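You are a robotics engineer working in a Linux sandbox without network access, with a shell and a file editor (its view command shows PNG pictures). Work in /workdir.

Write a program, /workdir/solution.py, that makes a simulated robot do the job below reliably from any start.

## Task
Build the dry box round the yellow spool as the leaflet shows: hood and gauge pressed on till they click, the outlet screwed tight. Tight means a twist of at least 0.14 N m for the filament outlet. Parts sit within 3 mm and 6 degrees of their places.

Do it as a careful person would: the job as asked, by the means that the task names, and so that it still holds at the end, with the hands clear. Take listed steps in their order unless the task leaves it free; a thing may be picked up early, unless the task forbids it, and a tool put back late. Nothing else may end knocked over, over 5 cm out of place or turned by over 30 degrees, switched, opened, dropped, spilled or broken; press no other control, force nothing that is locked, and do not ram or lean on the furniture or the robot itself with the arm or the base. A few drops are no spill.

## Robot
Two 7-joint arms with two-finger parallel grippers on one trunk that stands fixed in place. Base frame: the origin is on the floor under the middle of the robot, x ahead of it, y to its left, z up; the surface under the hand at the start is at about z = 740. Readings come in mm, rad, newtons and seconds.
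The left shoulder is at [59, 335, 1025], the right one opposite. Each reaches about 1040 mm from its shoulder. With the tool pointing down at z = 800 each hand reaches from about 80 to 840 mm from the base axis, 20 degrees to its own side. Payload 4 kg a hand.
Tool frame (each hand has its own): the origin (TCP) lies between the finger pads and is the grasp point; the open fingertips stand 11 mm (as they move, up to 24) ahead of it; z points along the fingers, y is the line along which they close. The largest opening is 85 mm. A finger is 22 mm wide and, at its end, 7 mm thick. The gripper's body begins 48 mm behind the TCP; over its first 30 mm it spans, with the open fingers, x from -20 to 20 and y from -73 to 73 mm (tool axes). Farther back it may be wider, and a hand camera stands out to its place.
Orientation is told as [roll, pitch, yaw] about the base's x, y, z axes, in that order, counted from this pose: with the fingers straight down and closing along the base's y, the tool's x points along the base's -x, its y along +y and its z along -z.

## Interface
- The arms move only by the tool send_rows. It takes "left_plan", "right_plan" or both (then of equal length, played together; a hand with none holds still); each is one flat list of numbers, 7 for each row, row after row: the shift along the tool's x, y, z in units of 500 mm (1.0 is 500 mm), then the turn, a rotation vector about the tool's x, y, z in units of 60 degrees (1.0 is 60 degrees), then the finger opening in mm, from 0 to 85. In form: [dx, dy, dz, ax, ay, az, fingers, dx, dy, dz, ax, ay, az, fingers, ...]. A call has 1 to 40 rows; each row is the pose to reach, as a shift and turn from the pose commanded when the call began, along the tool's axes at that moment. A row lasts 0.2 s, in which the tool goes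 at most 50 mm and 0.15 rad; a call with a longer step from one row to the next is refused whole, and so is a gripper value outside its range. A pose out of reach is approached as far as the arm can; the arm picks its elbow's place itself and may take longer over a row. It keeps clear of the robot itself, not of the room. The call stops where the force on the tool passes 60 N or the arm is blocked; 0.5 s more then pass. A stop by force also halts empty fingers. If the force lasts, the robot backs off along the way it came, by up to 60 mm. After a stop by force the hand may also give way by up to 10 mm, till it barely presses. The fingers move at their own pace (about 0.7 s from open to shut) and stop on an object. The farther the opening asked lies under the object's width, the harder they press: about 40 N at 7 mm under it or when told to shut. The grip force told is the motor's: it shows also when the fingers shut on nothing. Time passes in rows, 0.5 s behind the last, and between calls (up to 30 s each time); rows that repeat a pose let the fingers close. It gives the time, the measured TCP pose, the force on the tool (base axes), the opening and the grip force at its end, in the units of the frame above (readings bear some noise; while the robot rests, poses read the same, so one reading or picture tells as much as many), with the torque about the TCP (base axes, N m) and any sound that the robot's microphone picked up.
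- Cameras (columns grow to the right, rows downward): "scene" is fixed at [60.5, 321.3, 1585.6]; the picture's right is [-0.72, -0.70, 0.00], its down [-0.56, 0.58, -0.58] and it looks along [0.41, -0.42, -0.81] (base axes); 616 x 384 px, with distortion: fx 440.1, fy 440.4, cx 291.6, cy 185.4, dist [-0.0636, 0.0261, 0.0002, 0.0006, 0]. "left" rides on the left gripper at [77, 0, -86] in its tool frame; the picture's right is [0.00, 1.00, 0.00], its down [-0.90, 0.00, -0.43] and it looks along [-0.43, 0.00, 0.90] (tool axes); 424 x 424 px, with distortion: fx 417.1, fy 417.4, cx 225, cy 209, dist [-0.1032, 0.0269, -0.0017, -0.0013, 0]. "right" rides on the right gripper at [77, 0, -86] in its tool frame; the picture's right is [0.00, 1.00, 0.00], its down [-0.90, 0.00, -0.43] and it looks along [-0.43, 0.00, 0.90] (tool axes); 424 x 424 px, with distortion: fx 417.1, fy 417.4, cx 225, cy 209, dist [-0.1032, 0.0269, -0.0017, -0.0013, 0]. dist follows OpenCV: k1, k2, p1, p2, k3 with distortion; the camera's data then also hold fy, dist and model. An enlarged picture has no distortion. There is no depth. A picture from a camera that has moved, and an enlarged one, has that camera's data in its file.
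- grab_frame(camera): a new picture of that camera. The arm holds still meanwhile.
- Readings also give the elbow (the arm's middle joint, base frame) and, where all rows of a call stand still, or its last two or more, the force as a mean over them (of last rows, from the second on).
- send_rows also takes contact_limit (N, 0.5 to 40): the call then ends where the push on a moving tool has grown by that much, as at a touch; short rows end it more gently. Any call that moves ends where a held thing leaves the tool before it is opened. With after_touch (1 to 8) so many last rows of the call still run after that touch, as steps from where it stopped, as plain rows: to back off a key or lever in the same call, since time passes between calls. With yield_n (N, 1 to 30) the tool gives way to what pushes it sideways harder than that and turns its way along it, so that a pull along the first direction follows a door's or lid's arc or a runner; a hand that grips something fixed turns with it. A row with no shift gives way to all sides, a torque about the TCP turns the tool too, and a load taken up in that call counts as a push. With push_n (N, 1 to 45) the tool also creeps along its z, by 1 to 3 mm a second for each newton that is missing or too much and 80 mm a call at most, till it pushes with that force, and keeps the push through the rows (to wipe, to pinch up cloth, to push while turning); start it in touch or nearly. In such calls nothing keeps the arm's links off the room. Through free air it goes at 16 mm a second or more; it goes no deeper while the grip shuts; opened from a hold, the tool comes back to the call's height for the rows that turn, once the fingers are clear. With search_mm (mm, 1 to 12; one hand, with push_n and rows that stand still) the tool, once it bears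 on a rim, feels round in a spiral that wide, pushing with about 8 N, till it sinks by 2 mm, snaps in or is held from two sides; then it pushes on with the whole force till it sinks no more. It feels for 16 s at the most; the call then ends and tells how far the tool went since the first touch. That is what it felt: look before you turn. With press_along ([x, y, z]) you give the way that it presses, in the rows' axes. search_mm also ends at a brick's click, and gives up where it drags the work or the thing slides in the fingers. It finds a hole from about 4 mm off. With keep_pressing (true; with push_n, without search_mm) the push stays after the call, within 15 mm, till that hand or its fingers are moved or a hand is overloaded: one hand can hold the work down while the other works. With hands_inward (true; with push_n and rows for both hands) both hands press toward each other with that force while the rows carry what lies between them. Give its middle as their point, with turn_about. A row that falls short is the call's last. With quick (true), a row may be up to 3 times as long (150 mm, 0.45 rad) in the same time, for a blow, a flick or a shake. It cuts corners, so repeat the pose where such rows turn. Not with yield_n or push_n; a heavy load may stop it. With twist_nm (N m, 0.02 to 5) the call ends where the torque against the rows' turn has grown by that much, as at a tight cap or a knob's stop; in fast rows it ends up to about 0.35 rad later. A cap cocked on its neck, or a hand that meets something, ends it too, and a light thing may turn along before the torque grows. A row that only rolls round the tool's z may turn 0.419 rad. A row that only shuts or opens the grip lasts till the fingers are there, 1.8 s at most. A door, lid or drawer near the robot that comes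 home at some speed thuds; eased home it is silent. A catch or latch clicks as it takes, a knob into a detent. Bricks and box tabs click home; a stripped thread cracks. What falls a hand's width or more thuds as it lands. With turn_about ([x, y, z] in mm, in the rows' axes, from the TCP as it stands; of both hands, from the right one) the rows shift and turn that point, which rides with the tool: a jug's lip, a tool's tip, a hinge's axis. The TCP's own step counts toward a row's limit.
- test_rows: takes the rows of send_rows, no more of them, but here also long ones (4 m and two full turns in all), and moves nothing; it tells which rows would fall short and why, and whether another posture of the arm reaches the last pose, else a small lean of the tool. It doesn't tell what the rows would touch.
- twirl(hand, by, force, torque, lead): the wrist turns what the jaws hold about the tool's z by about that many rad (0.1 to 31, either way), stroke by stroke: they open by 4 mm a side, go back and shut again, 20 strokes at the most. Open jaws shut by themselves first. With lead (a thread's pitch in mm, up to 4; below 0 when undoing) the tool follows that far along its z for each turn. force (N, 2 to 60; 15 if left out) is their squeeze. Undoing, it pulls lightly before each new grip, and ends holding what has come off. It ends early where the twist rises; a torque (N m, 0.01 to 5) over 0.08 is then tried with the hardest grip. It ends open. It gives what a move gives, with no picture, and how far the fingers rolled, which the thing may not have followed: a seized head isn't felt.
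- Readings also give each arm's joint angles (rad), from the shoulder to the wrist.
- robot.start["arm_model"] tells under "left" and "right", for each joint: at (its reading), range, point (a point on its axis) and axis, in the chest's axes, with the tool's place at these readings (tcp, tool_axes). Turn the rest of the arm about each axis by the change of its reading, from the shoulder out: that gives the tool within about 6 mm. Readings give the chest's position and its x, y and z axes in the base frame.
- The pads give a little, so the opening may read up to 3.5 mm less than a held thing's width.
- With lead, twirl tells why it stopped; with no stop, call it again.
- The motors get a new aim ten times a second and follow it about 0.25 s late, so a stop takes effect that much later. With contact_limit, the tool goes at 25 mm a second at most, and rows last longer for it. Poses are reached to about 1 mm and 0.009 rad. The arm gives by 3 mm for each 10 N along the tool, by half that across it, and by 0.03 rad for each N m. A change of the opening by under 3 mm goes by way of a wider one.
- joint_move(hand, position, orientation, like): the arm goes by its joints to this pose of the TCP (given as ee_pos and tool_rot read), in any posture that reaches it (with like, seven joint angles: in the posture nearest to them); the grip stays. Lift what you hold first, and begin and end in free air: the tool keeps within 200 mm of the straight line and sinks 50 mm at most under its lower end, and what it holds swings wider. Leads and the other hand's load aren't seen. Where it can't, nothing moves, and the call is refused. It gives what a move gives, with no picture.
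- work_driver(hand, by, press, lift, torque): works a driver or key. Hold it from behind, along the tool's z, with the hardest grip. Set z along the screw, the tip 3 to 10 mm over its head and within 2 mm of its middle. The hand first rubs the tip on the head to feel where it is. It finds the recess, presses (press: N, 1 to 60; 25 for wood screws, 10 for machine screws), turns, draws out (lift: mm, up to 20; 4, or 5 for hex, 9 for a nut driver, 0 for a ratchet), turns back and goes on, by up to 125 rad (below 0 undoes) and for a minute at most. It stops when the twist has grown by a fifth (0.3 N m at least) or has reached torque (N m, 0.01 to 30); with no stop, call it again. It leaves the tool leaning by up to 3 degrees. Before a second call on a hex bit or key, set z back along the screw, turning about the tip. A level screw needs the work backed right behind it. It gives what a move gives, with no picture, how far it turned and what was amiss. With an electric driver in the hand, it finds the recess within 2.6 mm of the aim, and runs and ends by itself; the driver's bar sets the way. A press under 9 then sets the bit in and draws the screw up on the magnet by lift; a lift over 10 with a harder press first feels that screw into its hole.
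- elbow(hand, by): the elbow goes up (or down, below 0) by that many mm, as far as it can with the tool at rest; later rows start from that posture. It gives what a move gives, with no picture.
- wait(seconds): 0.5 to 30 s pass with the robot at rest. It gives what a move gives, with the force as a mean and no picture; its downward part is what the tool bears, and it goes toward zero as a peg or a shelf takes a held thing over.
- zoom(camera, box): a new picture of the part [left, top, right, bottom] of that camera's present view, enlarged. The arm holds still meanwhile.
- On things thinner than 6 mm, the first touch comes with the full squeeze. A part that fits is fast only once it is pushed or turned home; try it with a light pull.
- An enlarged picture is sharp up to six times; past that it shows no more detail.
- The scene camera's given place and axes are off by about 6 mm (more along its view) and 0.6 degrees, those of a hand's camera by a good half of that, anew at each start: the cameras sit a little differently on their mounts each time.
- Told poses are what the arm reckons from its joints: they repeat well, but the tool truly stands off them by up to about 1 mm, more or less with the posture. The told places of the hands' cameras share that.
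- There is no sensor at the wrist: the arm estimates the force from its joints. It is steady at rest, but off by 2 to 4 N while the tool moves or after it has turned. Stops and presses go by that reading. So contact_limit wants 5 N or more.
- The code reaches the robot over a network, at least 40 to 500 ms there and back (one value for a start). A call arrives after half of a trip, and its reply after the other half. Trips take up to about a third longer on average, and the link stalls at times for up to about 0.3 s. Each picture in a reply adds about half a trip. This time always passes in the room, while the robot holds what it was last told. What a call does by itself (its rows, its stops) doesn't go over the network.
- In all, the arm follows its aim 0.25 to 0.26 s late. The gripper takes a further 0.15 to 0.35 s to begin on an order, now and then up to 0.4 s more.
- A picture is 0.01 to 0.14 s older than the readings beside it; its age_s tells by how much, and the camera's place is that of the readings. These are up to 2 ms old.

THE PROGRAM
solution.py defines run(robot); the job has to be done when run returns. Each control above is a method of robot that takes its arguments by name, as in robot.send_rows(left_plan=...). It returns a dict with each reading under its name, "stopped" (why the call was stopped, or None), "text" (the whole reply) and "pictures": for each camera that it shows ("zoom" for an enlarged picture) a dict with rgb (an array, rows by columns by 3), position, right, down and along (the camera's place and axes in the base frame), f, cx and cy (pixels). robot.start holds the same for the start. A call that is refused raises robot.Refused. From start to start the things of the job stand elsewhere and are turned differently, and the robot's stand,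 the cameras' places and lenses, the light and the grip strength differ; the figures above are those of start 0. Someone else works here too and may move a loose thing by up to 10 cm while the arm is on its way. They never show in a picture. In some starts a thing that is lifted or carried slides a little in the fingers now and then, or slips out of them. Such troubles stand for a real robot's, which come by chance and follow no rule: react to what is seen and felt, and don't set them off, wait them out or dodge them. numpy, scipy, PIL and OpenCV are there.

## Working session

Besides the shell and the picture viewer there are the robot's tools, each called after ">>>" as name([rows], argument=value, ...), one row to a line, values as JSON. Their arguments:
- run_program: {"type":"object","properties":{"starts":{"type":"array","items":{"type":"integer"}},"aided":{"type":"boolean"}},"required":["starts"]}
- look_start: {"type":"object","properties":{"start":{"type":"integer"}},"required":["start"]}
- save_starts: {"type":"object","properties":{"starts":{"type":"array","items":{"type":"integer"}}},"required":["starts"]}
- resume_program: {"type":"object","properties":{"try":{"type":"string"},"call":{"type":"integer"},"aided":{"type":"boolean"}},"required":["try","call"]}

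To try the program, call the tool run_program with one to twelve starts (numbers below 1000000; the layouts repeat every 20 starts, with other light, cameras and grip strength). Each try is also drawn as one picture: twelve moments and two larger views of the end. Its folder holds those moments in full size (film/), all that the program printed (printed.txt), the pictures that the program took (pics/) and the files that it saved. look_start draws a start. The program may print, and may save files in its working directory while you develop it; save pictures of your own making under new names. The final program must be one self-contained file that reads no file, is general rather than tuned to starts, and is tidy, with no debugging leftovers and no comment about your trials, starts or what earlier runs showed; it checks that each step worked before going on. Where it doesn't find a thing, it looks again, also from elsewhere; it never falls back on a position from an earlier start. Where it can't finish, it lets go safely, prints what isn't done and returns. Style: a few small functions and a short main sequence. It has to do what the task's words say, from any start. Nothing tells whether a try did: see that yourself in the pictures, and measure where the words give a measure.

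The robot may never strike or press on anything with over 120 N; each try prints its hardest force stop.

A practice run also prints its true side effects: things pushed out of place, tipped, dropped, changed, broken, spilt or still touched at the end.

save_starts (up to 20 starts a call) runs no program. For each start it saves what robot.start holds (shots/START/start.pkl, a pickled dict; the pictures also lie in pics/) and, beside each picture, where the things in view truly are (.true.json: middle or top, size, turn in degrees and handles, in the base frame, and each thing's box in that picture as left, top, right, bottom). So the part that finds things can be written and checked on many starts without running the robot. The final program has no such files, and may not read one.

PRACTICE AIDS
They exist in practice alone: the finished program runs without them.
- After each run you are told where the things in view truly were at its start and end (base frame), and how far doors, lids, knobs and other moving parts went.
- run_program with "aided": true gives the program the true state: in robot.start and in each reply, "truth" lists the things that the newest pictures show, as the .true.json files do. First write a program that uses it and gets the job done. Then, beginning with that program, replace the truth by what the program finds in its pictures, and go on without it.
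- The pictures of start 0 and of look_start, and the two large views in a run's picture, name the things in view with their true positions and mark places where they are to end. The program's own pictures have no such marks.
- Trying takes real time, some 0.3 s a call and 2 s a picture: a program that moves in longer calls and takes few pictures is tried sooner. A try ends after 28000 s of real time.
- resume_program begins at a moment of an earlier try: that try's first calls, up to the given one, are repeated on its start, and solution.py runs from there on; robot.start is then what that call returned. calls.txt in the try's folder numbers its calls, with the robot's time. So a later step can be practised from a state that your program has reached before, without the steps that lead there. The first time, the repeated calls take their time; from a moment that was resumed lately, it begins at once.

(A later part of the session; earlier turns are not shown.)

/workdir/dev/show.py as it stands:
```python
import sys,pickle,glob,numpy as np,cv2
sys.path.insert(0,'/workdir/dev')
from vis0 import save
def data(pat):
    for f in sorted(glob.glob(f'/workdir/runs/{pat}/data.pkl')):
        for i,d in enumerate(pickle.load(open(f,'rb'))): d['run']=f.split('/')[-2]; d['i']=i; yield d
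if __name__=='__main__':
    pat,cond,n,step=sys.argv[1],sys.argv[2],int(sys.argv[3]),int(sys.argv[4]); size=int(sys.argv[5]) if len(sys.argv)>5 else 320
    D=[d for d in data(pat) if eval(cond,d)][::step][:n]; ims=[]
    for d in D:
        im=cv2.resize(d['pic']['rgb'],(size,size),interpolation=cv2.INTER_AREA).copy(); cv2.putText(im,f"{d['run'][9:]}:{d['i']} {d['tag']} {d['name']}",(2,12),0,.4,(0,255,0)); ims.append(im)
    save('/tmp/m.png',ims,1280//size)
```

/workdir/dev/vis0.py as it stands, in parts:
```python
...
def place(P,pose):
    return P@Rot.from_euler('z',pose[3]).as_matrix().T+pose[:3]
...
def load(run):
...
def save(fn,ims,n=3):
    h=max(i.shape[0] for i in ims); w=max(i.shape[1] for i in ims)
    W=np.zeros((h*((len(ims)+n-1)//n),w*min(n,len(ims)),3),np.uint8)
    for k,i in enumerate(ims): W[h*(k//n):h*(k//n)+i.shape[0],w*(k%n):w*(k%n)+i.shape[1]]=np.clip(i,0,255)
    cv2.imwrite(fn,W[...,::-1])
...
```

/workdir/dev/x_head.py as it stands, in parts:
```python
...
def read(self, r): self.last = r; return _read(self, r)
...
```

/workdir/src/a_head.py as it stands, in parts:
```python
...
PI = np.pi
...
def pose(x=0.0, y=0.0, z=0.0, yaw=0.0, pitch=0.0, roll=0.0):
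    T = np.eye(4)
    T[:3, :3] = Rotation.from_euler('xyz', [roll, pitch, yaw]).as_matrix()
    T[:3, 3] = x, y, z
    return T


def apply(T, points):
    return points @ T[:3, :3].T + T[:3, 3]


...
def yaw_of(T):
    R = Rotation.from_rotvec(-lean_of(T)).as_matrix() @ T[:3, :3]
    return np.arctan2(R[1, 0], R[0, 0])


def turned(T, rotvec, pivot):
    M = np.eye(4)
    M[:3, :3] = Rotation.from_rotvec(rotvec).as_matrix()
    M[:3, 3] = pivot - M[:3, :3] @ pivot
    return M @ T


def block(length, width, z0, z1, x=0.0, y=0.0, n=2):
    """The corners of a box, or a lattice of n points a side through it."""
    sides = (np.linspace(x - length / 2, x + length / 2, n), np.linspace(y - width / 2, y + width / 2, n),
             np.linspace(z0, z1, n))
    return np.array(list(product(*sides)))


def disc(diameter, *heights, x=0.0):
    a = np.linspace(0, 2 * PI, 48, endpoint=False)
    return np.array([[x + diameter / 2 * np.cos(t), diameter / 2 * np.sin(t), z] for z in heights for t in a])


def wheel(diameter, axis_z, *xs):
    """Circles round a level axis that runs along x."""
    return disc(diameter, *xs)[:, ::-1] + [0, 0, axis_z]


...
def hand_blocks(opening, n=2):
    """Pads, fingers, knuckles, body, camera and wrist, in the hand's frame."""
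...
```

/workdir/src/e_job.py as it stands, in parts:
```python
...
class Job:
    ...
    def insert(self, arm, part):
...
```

View /tmp/m.png

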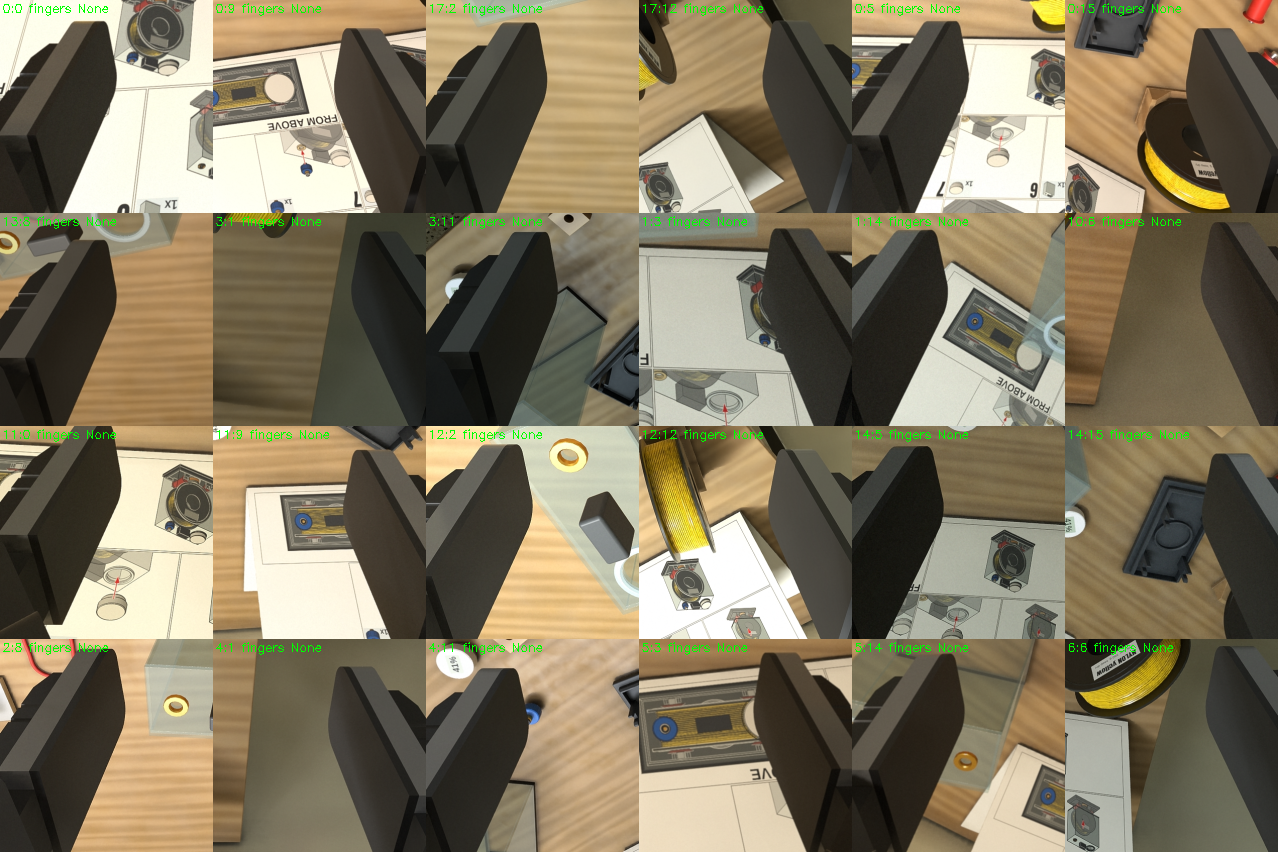

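```bash
cd /workdir; python - <<'E'
import sys,numpy as np
sys.path.insert(0,'dev')
from show import data
from scipy.spatial.transform import Rotation as Rot
np.set_printoptions(precision=2,suppress=True,linewidth=200)
N=np.array([[0,1,0],[.9026,0,.4305],[.4305,0,-.9026]]).T
for d in data('02[456]*'):
    if d['tag']=='survey' and d['i'] in (4,7):
        p=d['pic']; A=np.array([p['right'],p['down'],p['along']]).T; T=d['T']
        print(d['run'],d['hand'][0],(np.array(p['position'])-T[:3,3])@T[:3,:3],Rot.from_matrix(N.T@T[:3,:3].T@A).as_rotvec()*1000,round(p['f'],1),round(p['cx'],1),round(p['cy'],1), np.median(p['rgb'][100:260,100:320].reshape(-1,3),0))
print(p.keys(),p['right'],p['position'])
E
```

```text
024_start0 l [-76.65   0.14  87.41] [1.25 0.78 1.76] 395.0 224.8 207.9 [204. 166. 118.]
024_start0 r [-76.63   1.19  86.79] [-0.77  1.19  0.94] 395.0 224.8 207.9 [187. 159. 123.]
024_start17 l [-76.89  -0.38  87.04] [-0.84  0.29 -2.06] 395.0 224.8 207.9 [165. 139. 100.]
024_start17 r [-74.93  -0.28  87.15] [ 0.68  1.88 -0.69] 395.0 224.8 207.9 [174. 152. 115.]
025_start0 l [-76.26  -0.06  87.28] [-0.33  1.37  1.74] 395.0 224.8 207.9 [205. 167. 118.]
025_start0 r [-76.22   1.57  87.11] [1.1  1.02 2.01] 395.0 224.8 207.9 [188. 160. 124.]
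025_start13 l [-76.15   0.03  87.25] [0.57 0.58 0.57] 395.0 224.8 207.9 [167. 132.  93.]
025_start13 r [-77.45   1.34  87.03] [0.44 0.1  0.08] 395.0 224.8 207.9 [179. 143. 101.]
025_start3 l [-76.6    0.26  86.85] [ 1.29  0.26 -0.68] 395.0 224.8 207.9 [125. 113.  87.]
025_start3 r [-77.28  -0.87  87.17] [ 1.68  1.57 -0.06] 395.0 224.8 207.9 [182. 153. 114.]
026_start1 l [-76.17   0.2   86.88] [ 2.29 -1.59 -0.32] 395.0 224.8 207.9 [155. 129.  93.]
026_start1 r [-77.15   0.71  86.84] [ 0.53 -0.69  0.23] 395.0 224.8 207.9 [173. 152. 114.]
026_start10 l [-77.19   0.17  86.98] [-0.52  0.21  0.43] 395.0 224.8 207.9 [159. 123.  83.]
026_start10 r [-75.66  -1.41  86.7 ] [1.53 0.75 1.69] 395.0 224.8 207.9 [170. 140. 103.]
026_start11 l [-78.17   0.62  86.4 ] [ 2.26 -0.23 -1.59] 395.0 224.8 207.9 [182. 148.  99.]
026_start11 r [-77.09  -1.56  87.03] [1.79 0.23 0.06] 395.0 224.8 207.9 [208. 176. 135.]
026_start12 l [-76.65  -0.68  86.95] [ 1.62  1.18 -0.07] 395.0 224.8 207.9 [221. 188. 135.]
026_start12 r [-75.11   0.6   87.05] [ 0.67 -0.    1.63] 395.0 224.8 207.9 [248. 212. 161.]
026_start14 l [-76.65   0.4   87.18] [ 2.32 -0.62 -2.44] 395.0 224.8 207.9 [116.  99.  70.]
026_start14 r [-77.26  -0.77  86.65] [ 1.93 -0.51 -0.17] 395.0 224.8 207.9 [172. 154. 119.]
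026_start2 l [-76.11   0.24  87.03] [ 0.59  0.81 -0.67] 395.0 224.8 207.9 [203. 168. 123.]
026_start2 r [-77.75   0.64  87.14] [0.1  1.21 0.96] 395.0 224.8 207.9 [210. 173. 132.]
026_start4 l [-76.18   0.34  87.25] [1.51 0.92 0.94] 395.0 224.8 207.9 [170. 140. 103.]
026_start4 r [-77.86   1.02  87.36] [-1.28  0.02  0.99] 395.0 224.8 207.9 [219. 182. 138.]
026_start5 l [-76.63   0.22  87.38] [ 0.36 -0.12 -0.92] 395.0 224.8 207.9 [170. 137.  92.]
026_start5 r [-78.1   -0.83  87.21] [ 1.63  0.17 -0.03] 395.0 224.8 207.9 [192. 153. 105.]
026_start6 l [-77.22   1.4   87.54] [ 0.69  0.04 -1.5 ] 395.0 224.8 207.9 [150. 130.  97.]
026_start6 r [-76.85  -1.97  87.15] [ 0.74 -0.1  -1.07] 395.0 224.8 207.9 [159. 143. 117.]
026_start7 l [-76.27  -0.06  87.2 ] [ 0.55 -0.37  0.61] 395.0 224.8 207.9 [149. 121.  87.]
026_start7 r [-78.11   0.56  87.26] [ 1.68 -0.73 -0.34] 395.0 224.8 207.9 [178. 147. 110.]
026_start8 l [-77.3    0.22  87.  ] [-0.98 -0.94  1.27] 395.0 224.8 207.9 [141. 106.  70.]
026_start8 r [-78.02  -0.41  86.95] [-0.35 -0.81  1.07] 395.0 224.8 207.9 [187. 147. 102.]
026_start9 l [-78.3    0.25  86.34] [-1.42  0.1  -0.66] 395.0 224.8 207.9 [151. 122.  86.]
026_start9 r [-77.52  -0.98  86.82] [-0.67  0.89 -1.14] 395.0 224.8 207.9 [143. 121.  87.]
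dict_keys(['position', 'right', 'down', 'along', 'f', 'cx', 'cy', 'age_s', 'rgb']) [0.1  0.99 0.01] [ 211.7 -162.4 1277. ]
```

```bash
cd /workdir; cat > src/d_see.py <<'E'
# ---------------------------------------------------------------- pictures

def hull(pixels):
    return cv2.convexHull(pixels.astype(np.float32), returnPoints=False)[:, 0]


def paint(image, pixels, value=1.0):
    corners = np.clip(pixels[hull(pixels)], -4000, 4000)
    return cv2.fillConvexPoly(image, np.round(corners * 8).astype(np.int32), value, shift=3)


def sample(image, pixels, outside=np.nan):
    return map_coordinates(image, [pixels[..., 1], pixels[..., 0]], order=1, cval=outside)


class View:
    """A picture from a hand's camera, and where things fall in it."""

    def __init__(self, arm, picture):
        self.rgb = cv2.GaussianBlur(picture['rgb'].astype(np.float32), (0, 0), 0.7)
        self.f, self.centre = picture['f'], np.array([picture['cx'], picture['cy']])
        self.hand = arm.T.copy()
        self.hand[:3, :3] = np.transpose([picture[k] for k in ('right', 'down', 'along')]) @ CAMERA[:3, :3].T
        self.camera = self.hand @ arm.camera
        self.hidden = np.zeros(self.rgb.shape[:2], np.float32)

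    def project(self, points):
        q = apply(inv(self.camera), points)
        return self.f * q[..., :2] / np.maximum(q[..., 2:], 5) + self.centre

    def scale(self, point):
        """Pixels to a mm at this place."""
        return self.f / norm(point - self.camera[:3, 3])

    def outline(self, points, spacing=4):
        """Places along the outline of a convex solid, and the outward normals in the picture."""
        u = self.project(points)
        a = hull(u)
        b = np.roll(a, -1)
        side = u[b] - u[a]
        length = norm(side, axis=1)
        end = np.cumsum(length)
        s = np.arange(spacing / 2, end[-1], max(spacing, end[-1] / 600))
        k = np.searchsorted(end, s)
        t = ((end[k] - s) / length[k])[:, None]
        return points[a[k]] * t + points[b[k]] * (1 - t), side[k, ::-1] * [1, -1] / length[k, None]

    def edges(self, T, marks, reach):
        """Look across the marks' outlines for their edges: places, normals, offsets in pixels, contrasts."""
        found = []
        for mark in marks:
            places, normals = self.outline(apply(T, mark.points))
            u, covered = self.project(places), self.hidden.copy()
            for points in mark.behind:
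                paint(covered, self.project(apply(T, points)))
            steps = np.arange(-reach - 1.5, reach + 1.6, 0.5)
            across = u[:, None] + normals[:, None] * steps[:, None]
            values = sample(self.rgb @ np.float32(mark.edge), across)
            fall = np.nan_to_num(values[:, :-4] - values[:, 4:]) * (sample(covered, across[:, 2:-2], 1) < 0.01)
            steps, i = steps[2:-2], np.arange(len(u))
            k = np.clip(np.argmax(fall * np.exp(-(steps / reach) ** 2), axis=1), 1, len(steps) - 2)
            a, b, c = fall[i, k - 1], fall[i, k], fall[i, k + 1]
            offset = steps[k] + 0.25 * np.clip((a - c) / np.minimum(a - 2 * b + c, -1e-6), -3, 3)
            seen = sample(covered, u, 1) < 0.01
            found.append([v[seen] for v in (places, normals, offset, np.maximum(b, 0) * (b > 0.97 * np.maximum(a, c)))])
        return [np.concatenate(v) for v in zip(*found)]


def refine(sights, marks, slack, reaches):
    """Move the marks onto their edges. Each sight is a view and the pose in it of the marks' frame.

    The slack tells how freely that frame may shift along, and turn about, each of its axes. Returns
    the frame's move, the share of the outlines that lies on edges, and the doubt left in each axis.
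    """
    move, state = np.eye(4), np.zeros(6)
    for reach in np.repeat(reaches, 2):
        rows, errors, weights = [], [], []
        for view, T in sights:
            T = T @ move
            radius = max(2.0, reach * view.scale(T[:3, 3] if norm((T - view.camera)[:3, 3]) > 30 else view.hand[:3, 3]))
            places, normals, offsets, contrasts = view.edges(T, marks, radius)
            q = apply(inv(view.camera), places)
            pull = np.c_[normals, -(normals * q[:, :2]).sum(1) / q[:, 2]] * view.f / q[:, 2:] @ view.camera[:3, :3].T @ T[:3, :3]
            rows.append(np.c_[pull, np.cross(apply(inv(T), places), pull)] / radius * 4)
            errors.append(offsets / radius * 4)
            weights.append(contrasts ** 2 / (contrasts ** 2 + FAINT ** 2))
        J, e, w = map(np.concatenate, (rows, errors, weights))
        step = np.zeros(6)
        for _ in range(6):
            W = J.T * (0.2 * w / (1 + (e - J @ step) ** 2) ** 2)
            spread = inv(W @ J + np.diag(1 / np.square(slack)))
            step = spread @ (W @ e - state / np.square(slack))
        state += step
        move = turned(np.eye(4), state[3:], np.zeros(3))
        move[:3, 3] = state[:3]
    return move, np.sum(w * (abs(e - J @ step) < 2)) / (len(w) + 5), np.sqrt(np.diag(spread))
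E
cat > dev/v1.py <<'E'
import sys,pickle,time,types
sys.path.insert(0,'/workdir/dev')
from show import data
from vis0 import save
for f in ('a_head','b_arm','c_parts','d_see'): exec(open(f'/workdir/src/{f}.py').read())
np.set_printoptions(precision=2,suppress=True,linewidth=200)
CAMERA=np.eye(4); CAMERA[:3,:3]=Rotation.from_matrix(np.array([[0,1,0],[.9026,0,.4305],[.4305,0,-.9026]]).T).as_matrix(); CAMERA[:3,3]=-77,0,87
FAINT=4
@dataclass
class Mark:
    points: np.ndarray
    edge: tuple
    behind: list=()
def pad(side):
    a=np.linspace(0,PI/2,7); prof=[(s*(6.1+4.9*np.cos(t)),-6.1-4.9*np.sin(t)) for s in(-1,1) for t in a]+[(-11,22),(11,22)]
    return np.array([[x,side*y,z] for x,z in prof for y in (42.67,49.27)])
def drawm(v,T,marks,im=None,col=(0,255,0)):
    im=np.ascontiguousarray(np.clip(255*(v.rgb/255)**.7,0,255).astype(np.uint8)) if im is None else im
    for m in marks:
        u=v.project(apply(T,m.points)); cv2.polylines(im,[np.round(np.clip(u[hull(u)],-3000,3000)*16).astype(np.int32)],True,col,1,cv2.LINE_AA,4)
    return im
def calibrate(views):
    knuckles=[block(24,12,1,34,0,s*54.5) for s in(-1,1)]+[block(40,32,22,50,0,s*57) for s in(-1,1)]
    marks=[Mark(apply(inv(CAMERA),pad(s)),(-1,0,.5),[apply(inv(CAMERA),k) for k in knuckles]) for s in(-1,1)]
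    best=None
    for dx,dy in product((-4,0,4),repeat=2):
        S=pose(dx,dy); m,share,doubt=refine([(v,v.camera@S) for v in views],marks,[4,4,4,.01,.01,.01],(4,2,1))
        if best is None or share>best[0]: best=share,S@m
    m,share,doubt=refine([(v,v.camera@best[1]) for v in views],marks,[4,4,4,.01,.01,.01],(1,.5,.4))
    return best[1]@m,share,doubt,marks
if __name__=='__main__':
    D=list(data('02[456]*')); CAL={}; ims=[]
    for run in sorted({d['run'] for d in D}):
        for h in('left','right'):
            vs=[View(types.SimpleNamespace(T=d['T'],camera=CAMERA),d['pic']) for d in D if d['run']==run and d['hand']==h and d['tag']=='fingers']
            t=time.time(); M,share,doubt,marks=calibrate(vs); CAL[run,h]=CAMERA@inv(M); E=inv(M)
            print(run,h[0],E[:3,3],Rotation.from_matrix(E[:3,:3]).as_rotvec()*1000,round(share,2),doubt*[1,1,1,1e3,1e3,1e3],round(time.time()-t,1))
            if len(ims)<6: ims.append(drawm(vs[len(ims)],vs[len(ims)].camera@M,marks))
    pickle.dump(CAL,open('/tmp/cal.pkl','wb')); save('/tmp/m.png',ims,3)
E
python dev/v1.py
```

```text
024_start0 l [ 2.35 -0.95 -7.1 ] [6.98 2.2  4.96] 0.91 [0.25 0.34 0.12 3.05 1.76 0.72] 1.6
024_start0 r [ 2.23 -1.41  0.62] [8.39 0.6  1.85] 0.92 [0.21 0.28 0.1  2.55 1.49 0.57] 1.3
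024_start17 l [ 0.47 -1.19 -1.22] [-2.98  2.19 -3.79] 0.92 [0.22 0.29 0.1  2.65 1.54 0.63] 1.3
024_start17 r [-0.62 -1.97 -2.47] [-1.9   2.94 -3.6 ] 0.9 [0.23 0.32 0.1  2.86 1.61 0.6 ] 1.3
025_start0 l [ 2.36 -0.96 -7.1 ] [6.89 2.22 5.  ] 0.9 [0.25 0.34 0.12 3.04 1.75 0.72] 1.3
025_start0 r [ 2.24 -1.41  0.62] [8.33 0.51 1.86] 0.92 [0.21 0.28 0.1  2.55 1.5  0.57] 1.3
025_start13 l [-3.74 -3.45 -6.8 ] [5.59 5.95 0.99] 0.93 [0.24 0.33 0.11 2.99 1.69 0.67] 1.3
025_start13 r [ 1.59 -2.4  -5.8 ] [ 6.57  3.39 -0.25] 0.93 [0.23 0.32 0.11 2.9  1.64 0.66] 1.3
025_start3 l [-2.96  0.04 -2.03] [5.77 0.84 1.06] 0.9 [0.22 0.3  0.1  2.68 1.57 0.62] 1.3
025_start3 r [ 4.58  1.1  -0.34] [  3.97 -10.64   3.3 ] 0.97 [0.21 0.28 0.1  2.54 1.51 0.57] 1.3
026_start1 l [-0.23 -0.31  5.01] [-2.02 -8.2  -2.85] 0.94 [0.2  0.26 0.09 2.34 1.39 0.56] 1.5
026_start1 r [3.78 1.48 5.24] [ 3.19 -3.61  4.3 ] 0.9 [0.2  0.25 0.09 2.25 1.4  0.53] 1.4
026_start10 l [-0.36  2.4   3.9 ] [0.72 1.45 1.37] 0.94 [0.2  0.26 0.09 2.31 1.39 0.53] 1.3
026_start10 r [-2.91  1.91  6.58] [-3.44  2.93  1.58] 0.94 [0.19 0.25 0.08 2.22 1.33 0.5 ] 1.4
026_start11 l [ 0.03  4.23 -2.34] [ 2.15 -2.72 -4.49] 0.97 [0.27 0.3  0.1  2.79 1.86 0.92] 1.5
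026_start11 r [ 2.7  -1.    4.85] [-4.39 -9.89 -0.28] 0.92 [0.2  0.26 0.09 2.33 1.43 0.58] 1.4
026_start12 l [-0.84 -2.36  0.03] [-5.73  7.01  6.39] 0.9 [0.23 0.29 0.1  2.61 1.58 0.69] 1.4
026_start12 r [1.37 0.43 5.26] [-3.08 -3.87  3.72] 0.96 [0.19 0.24 0.08 2.2  1.34 0.54] 1.5
026_start14 l [4.54 0.02 4.02] [-1.53  1.81  3.22] 0.94 [0.2  0.26 0.09 2.31 1.39 0.55] 1.5
026_start14 r [-1.65 -1.68  1.28] [4.59 2.84 3.56] 0.88 [0.22 0.29 0.1  2.61 1.57 0.62] 1.5
026_start2 l [-3.22 -1.5  -0.37] [5.84 2.07 2.8 ] 0.94 [0.21 0.29 0.1  2.61 1.5  0.6 ] 1.5
026_start2 r [-2.69  2.48  1.91] [3.42 1.39 2.4 ] 0.97 [0.19 0.26 0.09 2.31 1.38 0.51] 1.3
026_start4 l [ 4.25 -2.81  0.49] [-3.79 -4.36  5.18] 0.91 [0.22 0.29 0.1  2.59 1.54 0.61] 1.3
026_start4 r [-0.25 -5.76  1.79] [-1.19 -1.68 -3.82] 0.94 [0.24 0.33 0.1  2.96 1.69 0.64] 1.4
026_start5 l [-1.33 -0.77  4.34] [ 4.58 -0.09 -1.04] 0.92 [0.2  0.26 0.09 2.38 1.42 0.59] 1.3
026_start5 r [ 2.43  0.73 -3.74] [4.98 0.54 2.78] 0.88 [0.24 0.31 0.11 2.85 1.65 0.68] 1.4
026_start6 l [-1.3   2.88  3.37] [ 3.19 -0.35  5.46] 0.93 [0.2  0.26 0.09 2.32 1.41 0.54] 1.3
026_start6 r [ 2.04 -0.91 -0.32] [ 3.77 -2.58 -7.43] 0.94 [0.22 0.29 0.1  2.65 1.56 0.59] 1.3
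026_start7 l [1.7  2.25 1.29] [1.24 0.62 0.03] 0.9 [0.21 0.28 0.1  2.51 1.47 0.57] 1.3
026_start7 r [ 2.38 -1.08  2.46] [ 0.1  -2.82 -4.27] 0.96 [0.2  0.26 0.09 2.37 1.42 0.56] 1.4
026_start8 l [-0.86 -3.29 -4.08] [ 0.66 -3.43  2.25] 0.9 [0.23 0.32 0.11 2.85 1.61 0.65] 1.3
026_start8 r [2.44 0.42 3.71] [ 3.49 -1.73  0.29] 0.92 [0.2  0.25 0.09 2.29 1.41 0.6 ] 1.3
026_start9 l [-1.53  4.46  4.74] [ 6.46 -2.9   3.31] 0.91 [0.2  0.26 0.09 2.33 1.43 0.53] 1.4
026_start9 r [0.16 1.48 1.32] [-2.13  4.91 -5.41] 0.9 [0.21 0.28 0.09 2.51 1.51 0.59] 1.4
```

View /tmp/m.png

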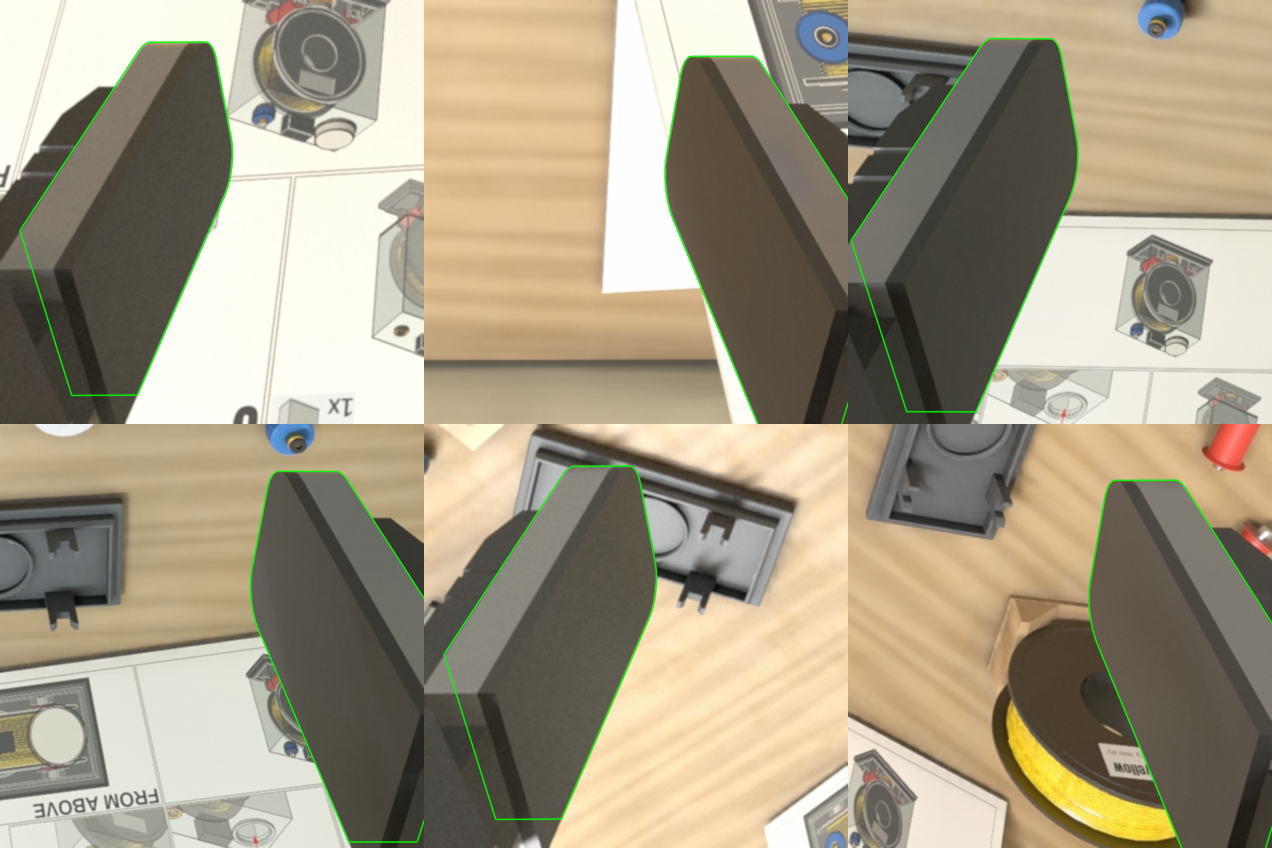

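```bash
cd /workdir; cat > dev/v2.py <<'E'
exec(open('/workdir/dev/v1.py').read().split("if __name__")[0])
NAMES = {'base': 'dry box base', 'pod': 'desiccant pod', 'roller': 'spool roller', 'spool': 'small filament spool', 'hood': 'dry box hood',
         'gauge': 'humidity gauge', 'outlet': 'filament outlet', 'leaflet': 'dry box leaflet', 'chock': 'spool chock', 'stand': 'outlet stand'}
def true_pose(name, t):
    h = {'roller': 13, 'outlet': 14, 'leaflet': 133}.get(name, KINDS[name].size[2] / 2); yaw = np.radians(t['yaw'])
    if name == 'roller' and t['centre'][2] < 760 or name=='roller' and 0: yaw += PI / 2
    elif name=='roller': yaw+=PI/2
    T = pose(*t['centre'][:2], t['centre'][2] - h, yaw)
    return T @ pose(y=-96) if name == 'leaflet' else T
CAL=pickle.load(open('/tmp/cal.pkl','rb'))
D=list(data('02[456]*')); WOOD={}
for d in D:
    if d['tag']=='survey': WOOD.setdefault((d['run'],d['hand']),[]).append(d['pic']['rgb'][90:300:3,100:320:3].reshape(-1,3))
for k,v in WOOD.items():
    v=np.concatenate(v[:2]).astype(float); r=v[:,0]/(v[:,2]+1); WOOD[k]=np.median(v[(r>1.3)&(r<2.6)],0)
def view(d):
    v=View(types.SimpleNamespace(T=d['T'],camera=CAL[d['run'],d['hand']]),d['pic']); v.raw=v.rgb; v.rgb=v.rgb/WOOD[d['run'],d['hand']].astype(np.float32)
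    for b in hand_blocks(d['width'])[:6]: paint(v.hidden,v.project(apply(v.hand,b)))
    return v
def drawm(v,T,marks,im=None,col=(0,255,0)):
    im=np.ascontiguousarray(np.clip(255*(v.raw/255)**.7,0,255).astype(np.uint8)) if im is None else im
    for m in marks:
        u=v.project(apply(T,m.points)); cv2.polylines(im,[np.round(np.clip(u[hull(u)],-3000,3000)*16).astype(np.int32)],True,col,1,cv2.LINE_AA,4)
    return im
FAINT=.03
def across(P): return P[:,[1,0,2]]
WHITE,ORANGE,RED,BLUE,DARK,YELLOW,BRASS=(-.4,0,1),(1,0,-1),(1,-1,0),(-1,0,1),(-1,0,.4),(0,1,-1),(1,0,-.5)
def M(P,e,*behind): return Mark(P,e,behind)
lid,body=disc(44,16,18),disc(43.4,0,16)
fl=[wheel(26,13,s*24,s*25.5) for s in(-1,1)]; barrel=wheel(20,13,-24,24); pins=[wheel(8,13,s*25,s*32) for s in(-1,1)]
flanges=[across(wheel(140,70,s*19.5,s*22)) for s in(-1,1)]; wound=across(wheel(126,70,-19.5,19.5))
forks=[block(18,6,10,40,x,y) for x in(-42,42) for y in(-29,29)]
handle=block(36,16,175.5,200,4)
MARKS={'pod':[M(lid,WHITE),M(body,ORANGE,lid)],
 'roller':[M(fl[0],RED,barrel,*pins),M(fl[1],RED,barrel,*pins),M(barrel,RED,*fl)],
 'gauge':[M(disc(45,8,19),WHITE)],
 'outlet':[M(disc(26,9,21),BLUE,disc(12,21,30.5)),M(disc(11,26,30.5),(0,0,-1))],
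 'base':[M(block(168,84,0,10),DARK,block(154,70,10,19),*forks)],
 'spool':[M(across(wheel(140,70,-22,22)),DARK),M(wound,YELLOW)],
 'hood':[M(disc(49,175.5,178,x=-50),WHITE),M(disc(22,175.5,179,x=54.4),BRASS),M(handle,(-.5,-.5,0))]}
if __name__=='__main__':
    ims=[]
    for name in sys.argv[1].split(','):
      for tags in (('near',),('far',),('survey',)):
        E=[]
        for d in D:
            if d['tag'] not in tags or d['load'] or d['tag']!='survey' and d['name']!=name and name!='base': continue
            for t in d['truth']:
                if t['name']!=NAMES[name] or t['centre'][2]>742+KINDS[name].size[2]/2+KINDS[name].rest or abs(t['tilt']-90*(name in('roller','spool')))>3: continue
                v=view(d); T=true_pose(name,t); u=v.project(apply(T,block(*KINDS[name].size[:2],175*(name=='hood'),KINDS[name].size[2])))
                if (u<-20).any() or (u>444).any(): continue
                m,share,doubt=refine([(v,T)],MARKS[name],[5,5,.01,1e-4,1e-4,.1 if name in('roller','base','spool','hood') else 1e-4],(4,2,1,.5))
                dv=(T@m-T)[:3,3]@v.hand[:3,:3]
                if share>.4 or tags!=('survey',): E.append([*dv[:2],np.degrees(yaw_of(m)),share])
                if tags==('near',) and len(E)%3==1 and sum(n==name for n,_ in ims)<2: ims.append((name,drawm(v,T@m,MARKS[name])))
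        if E: E=np.array(E); print(name,tags,len(E),'mean',E.mean(0),'sd',E.std(0),'max',abs(E).max(0)[:3],'min share',E[:,3].min().round(2))
    save('/tmp/m.png',[i for _,i in ims],3)
E
python dev/v2.py pod,roller,gauge,outlet,spool,hood,base
```

```text
pod ('near',) 15 mean [-0.42  0.11 -0.    0.52] sd [0.42 0.43 0.   0.09] max [1.21 0.79 0.  ] min share 0.38
pod ('far',) 15 mean [-1.06 -0.14 -0.    0.76] sd [0.62 0.6  0.   0.08] max [2.28 1.23 0.  ] min share 0.56
pod ('survey',) 43 mean [-1.48 -0.39 -0.    0.71] sd [1.08 0.88 0.   0.08] max [4.15 2.64 0.  ] min share 0.45
roller ('near',) 19 mean [ 0.18 -0.12  0.15  0.51] sd [0.7  0.44 0.27 0.07] max [2.04 0.71 0.6 ] min share 0.39
roller ('far',) 28 mean [-0.13 -0.08  0.02  0.43] sd [0.63 0.51 0.52 0.05] max [1.82 1.14 2.24] min share 0.35
roller ('survey',) 82 mean [-0.7  -0.28  0.02  0.57] sd [0.94 0.73 0.56 0.09] max [3.15 2.54 1.79] min share 0.41
gauge ('near',) 6 mean [-0.24 -0.12 -0.    0.76] sd [0.45 0.36 0.   0.09] max [0.86 0.69 0.  ] min share 0.58
gauge ('far',) 7 mean [-1.12 -0.3  -0.    0.61] sd [0.51 0.32 0.   0.06] max [1.96 0.68 0.  ] min share 0.54
gauge ('survey',) 47 mean [-1.16  0.13 -0.    0.61] sd [0.93 0.85 0.   0.09] max [2.92 2.63 0.  ] min share 0.45
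outlet ('near',) 4 mean [-0.95  0.35  0.    0.46] sd [0.21 0.39 0.   0.02] max [1.12 0.97 0.  ] min share 0.43
outlet ('far',) 4 mean [ 0.01 -0.11  0.    0.4 ] sd [1.15 0.28 0.   0.07] max [1.47 0.52 0.  ] min share 0.3
outlet ('survey',) 24 mean [-1.09 -0.16  0.    0.47] sd [0.87 0.75 0.   0.06] max [2.5  2.68 0.  ] min share 0.41
spool ('near',) 7 mean [-0.12 -0.23  0.05  0.42] sd [0.49 0.76 0.45 0.03] max [0.94 1.34 1.05] min share 0.38
spool ('far',) 7 mean [ 0.04 -0.17 -0.04  0.58] sd [0.52 0.74 0.38 0.03] max [0.78 1.36 0.75] min share 0.54
spool ('survey',) 21 mean [-1.34 -0.38  0.17  0.46] sd [1.26 1.18 0.51 0.03] max [4.32 3.22 1.27] min share 0.4
hood ('near',) 8 mean [-0.09 -0.23  0.07  0.62] sd [0.28 0.25 0.26 0.06] max [0.69 0.77 0.5 ] min share 0.48
hood ('far',) 8 mean [-0.29 -0.21  0.07  0.62] sd [0.41 0.25 0.17 0.09] max [0.84 0.68 0.37] min share 0.51
hood ('survey',) 25 mean [ 0.26 -0.38  0.27  0.52] sd [0.58 0.53 0.81 0.09] max [1.3  1.42 1.89] min share 0.4
base ('near',) 1 mean [ 1.46 -0.04 -0.3   0.41] sd [0. 0. 0. 0.] max [1.46 0.04 0.3 ] min share 0.41
base ('far',) 13 mean [ 0.53 -0.01 -0.35  0.57] sd [0.52 0.96 0.24 0.12] max [1.62 2.64 0.75] min share 0.4
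base ('survey',) 62 mean [-0.47  0.45 -0.06  0.69] sd [1.21 0.95 0.43 0.11] max [3.62 2.52 1.48] min share 0.41
```

View /tmp/m.png

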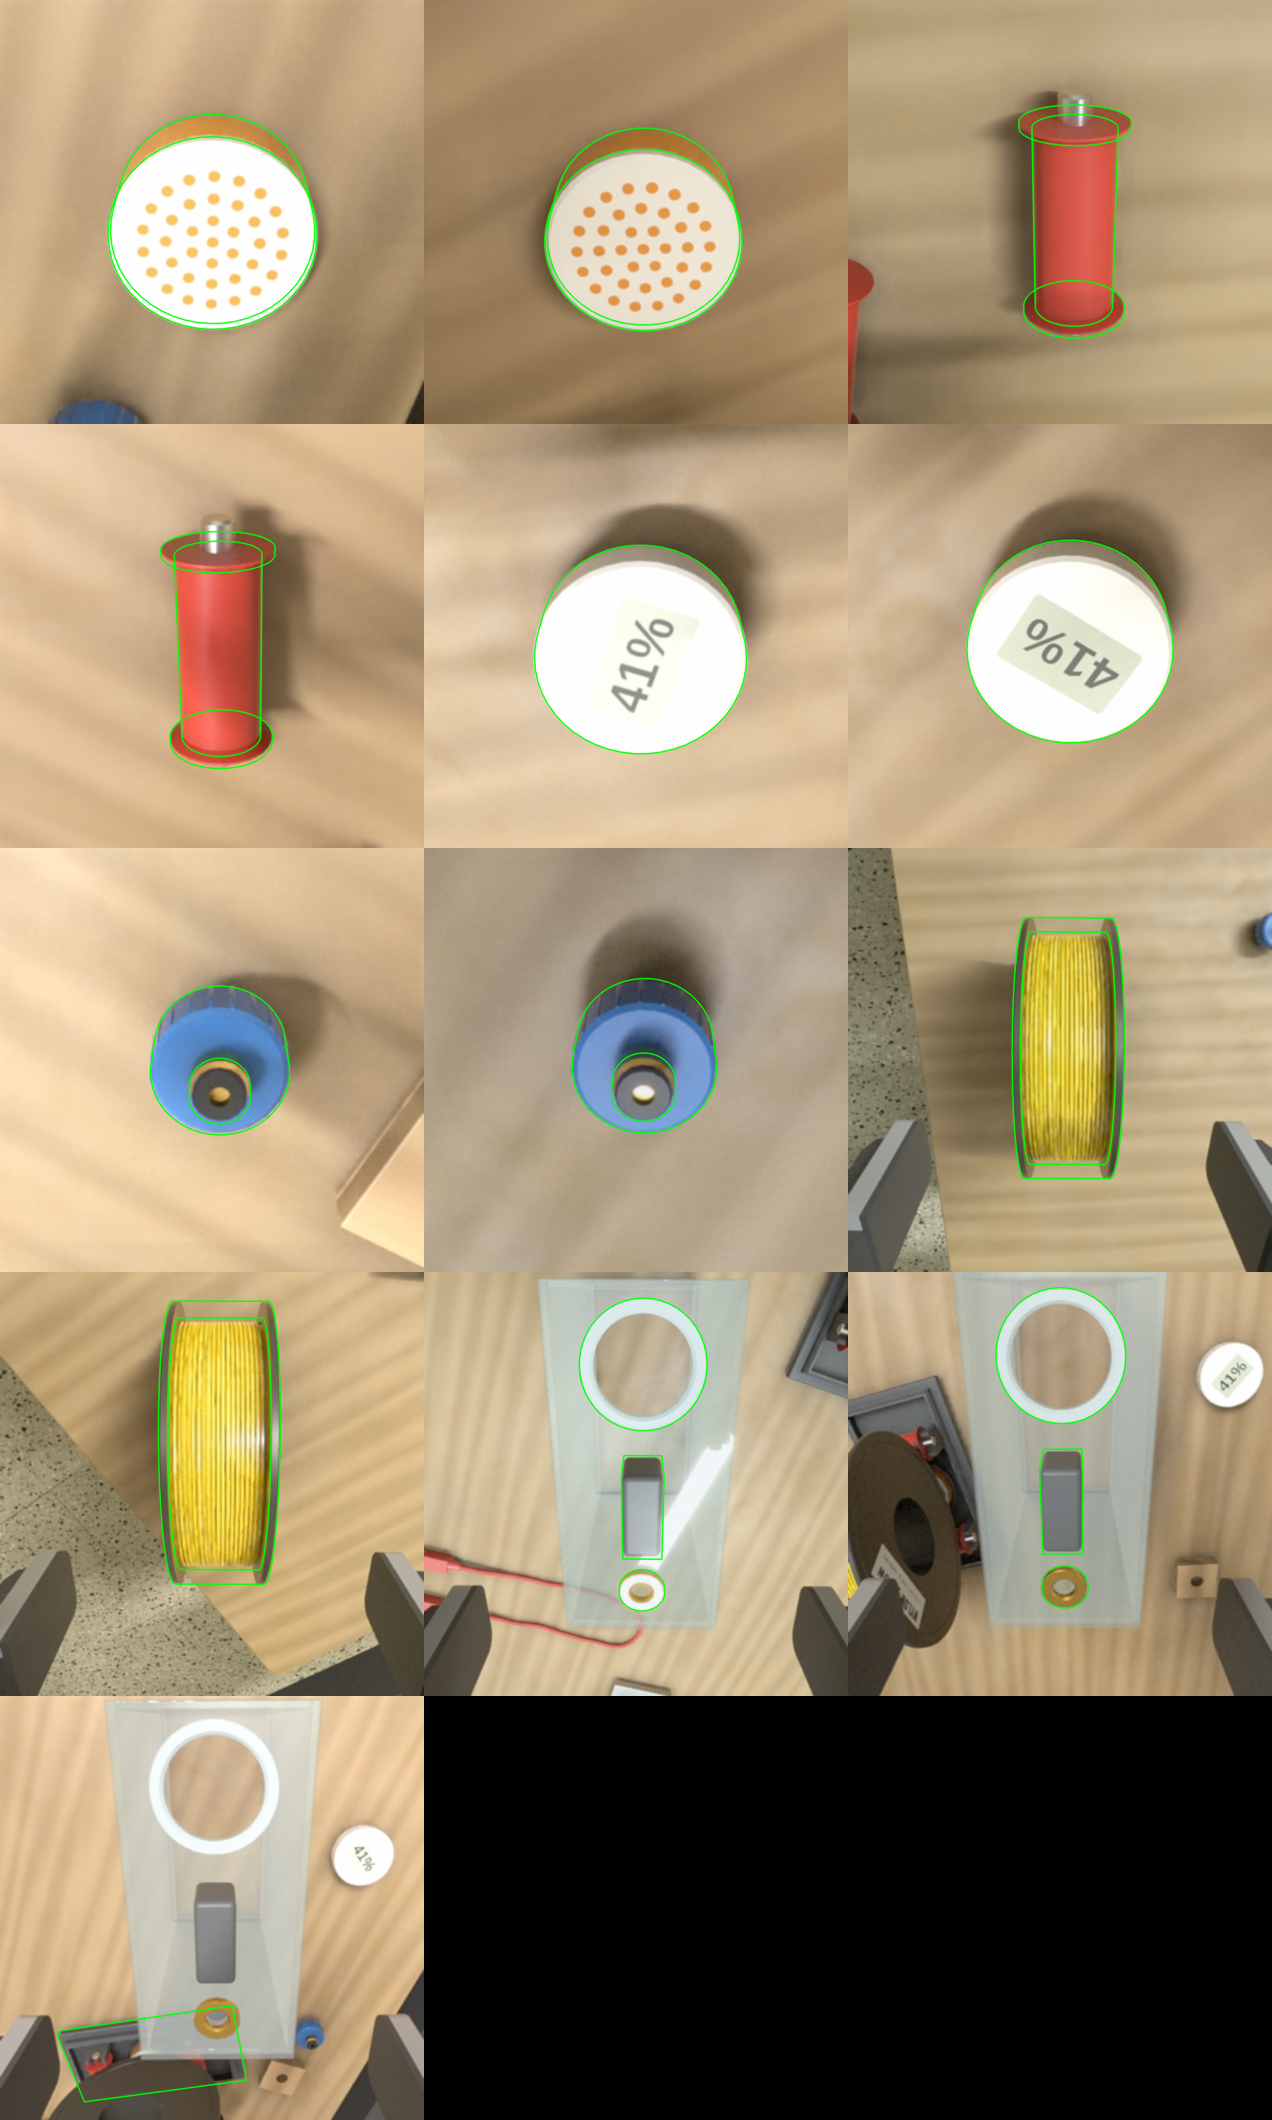

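```bash
cd /workdir; cat > dev/v3.py <<'E'
exec(open('/workdir/dev/v2.py').read().split("if __name__")[0])
from scipy.sparse import lil_matrix
def tune(groups, build, p0, reaches=(1.5,.8,.5), psig=None, shift_scale=None):
    """groups: list of (sights, slack). Joint fit of the dimensions and of each group's move."""
    p=np.array(p0,float); X=np.zeros((len(groups),6)); n=len(p)
    def mv(x): m=turned(np.eye(4),x[3:],np.zeros(3)); m[:3,3]=x[:3]; return m
    for g,(sights,slack) in enumerate(groups):
        m=refine(sights,build(p),slack,(4,2,1))[0]; X[g]=np.r_[m[:3,3],Rotation.from_matrix(m[:3,:3]).as_rotvec()]
    for reach in reaches:
        obs=[]
        for g,(sights,slack) in enumerate(groups):
            o=[]
            for v,T in sights:
                s=v.scale(T[:3,3] if norm((T-v.camera)[:3,3])>30 else v.hand[:3,3])
                for k,mk in enumerate(build(p)):
                    P,N,off,c=v.edges(T@mv(X[g]),[mk],max(2,reach*s)); ok=c>FAINT
                    if ok.sum()>3: o.append((v,T,k,N[ok],(v.project(P[ok])*N[ok]).sum(1)+off[ok],s))
            obs.append(o)
        def rg(g,x,mk): return np.concatenate([[0]]+[((N@v.project(apply(T@mv(x),mk[k].points)).T).max(1)-d)/s/.15 for v,T,k,N,d,s in obs[g]])
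        for it in range(4):
            H=np.diag(1/np.square(psig or [2]*n)); b=H@(np.array(p0)-p); keep=[]; mk=build(p); mks=[build(p+.02*e) for e in np.eye(n)]; R=[]
            for g,(sights,slack) in enumerate(groups):
                r=rg(g,X[g],mk); R.append(r); w=.1/(1+r*r); st=np.array([.02]*3+[2e-4]*3)
                A=np.array([(rg(g,X[g],m)-r)/.02 for m in mks]); B=np.array([(rg(g,X[g]+e,mk)-r)/e.sum() for e in np.diag(st)])
                S=np.diag(1/np.square(slack)); C=inv(B*w@B.T+S); gb=-(B*w@r)-S@X[g]; AB=A*w@B.T
                H=H+A*w@A.T-AB@C@AB.T; b=b-A*w@r-AB@C@gb; keep.append((C,gb,AB))
            dp=np.linalg.solve(H,b); p+=dp
            for g,(C,gb,AB) in enumerate(keep): X[g]+=C@(gb-AB.T@dp)
    print('p',p,'\nsd',np.sqrt(np.diag(inv(H))),'med r mm',np.median(abs(np.concatenate(R)))*.15); print('moves mean',X.mean(0)*[1,1,1,1e3,1e3,1e3],'sd',X.std(0)*[1,1,1,1e3,1e3,1e3])
    return p,[mv(x) for x in X]
if __name__=='__main__':
    def build(p):
        hw,hw2,r,th,yin,xo=p; a=np.linspace(0,PI/2,7)
        prof=[(s*(hw-r+r*np.cos(t))+xo,-11+r-r*np.sin(t)) for s in(-1,1) for t in a]+[(-hw2+xo,22),(hw2+xo,22)]
        kn=[block(24,12,1,34,0,s*54.5) for s in(-1,1)]+[block(40,32,22,50,0,s*57) for s in(-1,1)]
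        return [Mark(apply(inv(CAMERA),np.array([[x,s*y,z] for x,z in prof for y in (yin,yin+th)])),(-1,0,.3),[apply(inv(CAMERA),k) for k in kn]) for s in(-1,1)]
    G=[]
    for (run,h) in CAL:
        if run=='024_start0': continue
        vs=[view(d) for d in D if d['run']==run and d['hand']==h and d['tag']=='fingers'][:4]
        for v in vs: v.hidden[:]=0; v.camera=v.hand@CAMERA
        G.append(([(v,v.camera) for v in vs],[3,3,3.5,.0035,.0035,.0035]))
    p,ms=tune(G,build,[11,11,4.9,6.6,42.67,0],psig=[.5,.5,1,1,.1,.01])
    print([round(d['width'],1) for d in D if d['tag']=='fingers'][::12])
E
time python dev/v3.py
```

```text
Traceback (most recent call last):
  File "/workdir/dev/v3.py", line 1, in <module>
    exec(open('/workdir/dev/v2.py').read().split("if __name__")[0])
    ~~~~^^^^^^^^^^^^^^^^^^^^^^^^^^^^^^^^^^^^^^^^^^^^^^^^^^^^^^^^^^^
  File "<string>", line 1
    exec(open('/workdir/dev/v1.py').read().split("
                                                 ^
SyntaxError: unterminated string literal (detected at line 1)

real	0m0.080s
user	0m0.028s
sys	0m0.016s
```

```bash
cd /workdir; sed -i 's/split("if __name__")/split("\\nif __name__")/' dev/v2.py dev/v3.py; time python dev/v3.py
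```

```text
p [10.92 10.98  4.75  6.6  42.63  0.  ] 
sd [0.04 0.04 0.12 0.04 0.08 0.01] med r mm 0.02011947613223553
moves mean [-0.55  0.68 -0.03  0.5  -0.14 -0.28] sd [1.81 1.99 3.36 0.6  1.07 3.15]
[85.2, 85.1, 85.2, 85.1, 85.0, 85.2, 85.1, 85.1, 85.1, 85.1, 85.2, 85.2, 85.1, 85.0, 85.1, 85.1, 85.1]
real	0m7.846s
user	0m6.395s
sys	0m1.069s
```

```bash
cd /workdir; python - <<'E'
s=open('dev/v3.py').read()
s=s.replace("psig=None, shift_scale=None)","psig=None, noise=.15)").replace("/s/.15","/s/noise").replace("np.concatenate(R)))*.15","np.concatenate(R)))*noise")
s=s.replace("psig=[.5,.5,1,1,.1,.01])","psig=[.5,.5,1,1,.1,.01],noise=.03,reaches=(1,.5,.4,.4))\n    pickle.dump({k:CAMERA@inv(m) for k,m in zip([k for k in CAL if k[0]!='024_start0'],ms)}|{('024_start0',h):CAMERA@inv(ms[[k for k in CAL if k[0]!='024_start0'].index(('025_start0',h))]) for h in('left','right')},open('/tmp/cal.pkl','wb'))")
open('dev/v3.py','w').write(s)
E
python dev/v3.py | head -3; python dev/v2.py pod,roller,gauge,hood
```

```text
p [10.93 10.93  4.82  6.6  42.59  0.  ] 
sd [0.02 0.01 0.03 0.01 0.06 0.01] med r mm 0.01477009015591627
moves mean [-0.5   0.58 -0.08 -0.28 -0.33 -0.17] sd [1.92 1.96 3.3  1.08 2.66 3.42]
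pod ('near',) 15 mean [-0.69  0.17 -0.    0.51] sd [0.85 1.16 0.   0.11] max [2.63 3.1  0.  ] min share 0.36
pod ('far',) 15 mean [-1.25  0.25  0.    0.73] sd [1.36 1.21 0.   0.11] max [3.43 2.9  0.  ] min share 0.48
pod ('survey',) 42 mean [-0.24  0.14 -0.    0.73] sd [2.16 1.21 0.   0.07] max [4.58 3.37 0.  ] min share 0.48
roller ('near',) 19 mean [-0.   -0.16  0.21  0.49] sd [1.08 0.74 0.27 0.07] max [2.64 2.69 0.65] min share 0.38
roller ('far',) 28 mean [0.17 0.02 0.01 0.43] sd [1.02 0.54 0.43 0.08] max [2.03 1.46 1.14] min share 0.09
roller ('survey',) 76 mean [-0.19 -0.09  0.03  0.57] sd [1.2  0.76 0.59 0.08] max [3.39 2.44 1.58] min share 0.41
gauge ('near',) 6 mean [ 0.15 -0.06  0.    0.71] sd [0.69 0.36 0.   0.1 ] max [1.16 0.67 0.  ] min share 0.55
gauge ('far',) 7 mean [ 0.5  -0.08 -0.    0.59] sd [0.52 0.32 0.   0.08] max [1.29 0.55 0.  ] min share 0.42
gauge ('survey',) 41 mean [-0.07  0.09  0.    0.62] sd [1.9  1.04 0.   0.1 ] max [3.36 2.87 0.  ] min share 0.45
hood ('near',) 8 mean [ 0.3  -0.22  0.07  0.57] sd [0.32 0.27 0.29 0.06] max [0.65 0.72 0.54] min share 0.42
hood ('far',) 8 mean [ 0.25 -0.08  0.1   0.62] sd [0.39 0.26 0.16 0.07] max [0.79 0.52 0.3 ] min share 0.53
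hood ('survey',) 25 mean [ 0.52 -0.22  0.18  0.53] sd [0.88 0.81 0.87 0.07] max [2.57 1.45 1.9 ] min share 0.42
```

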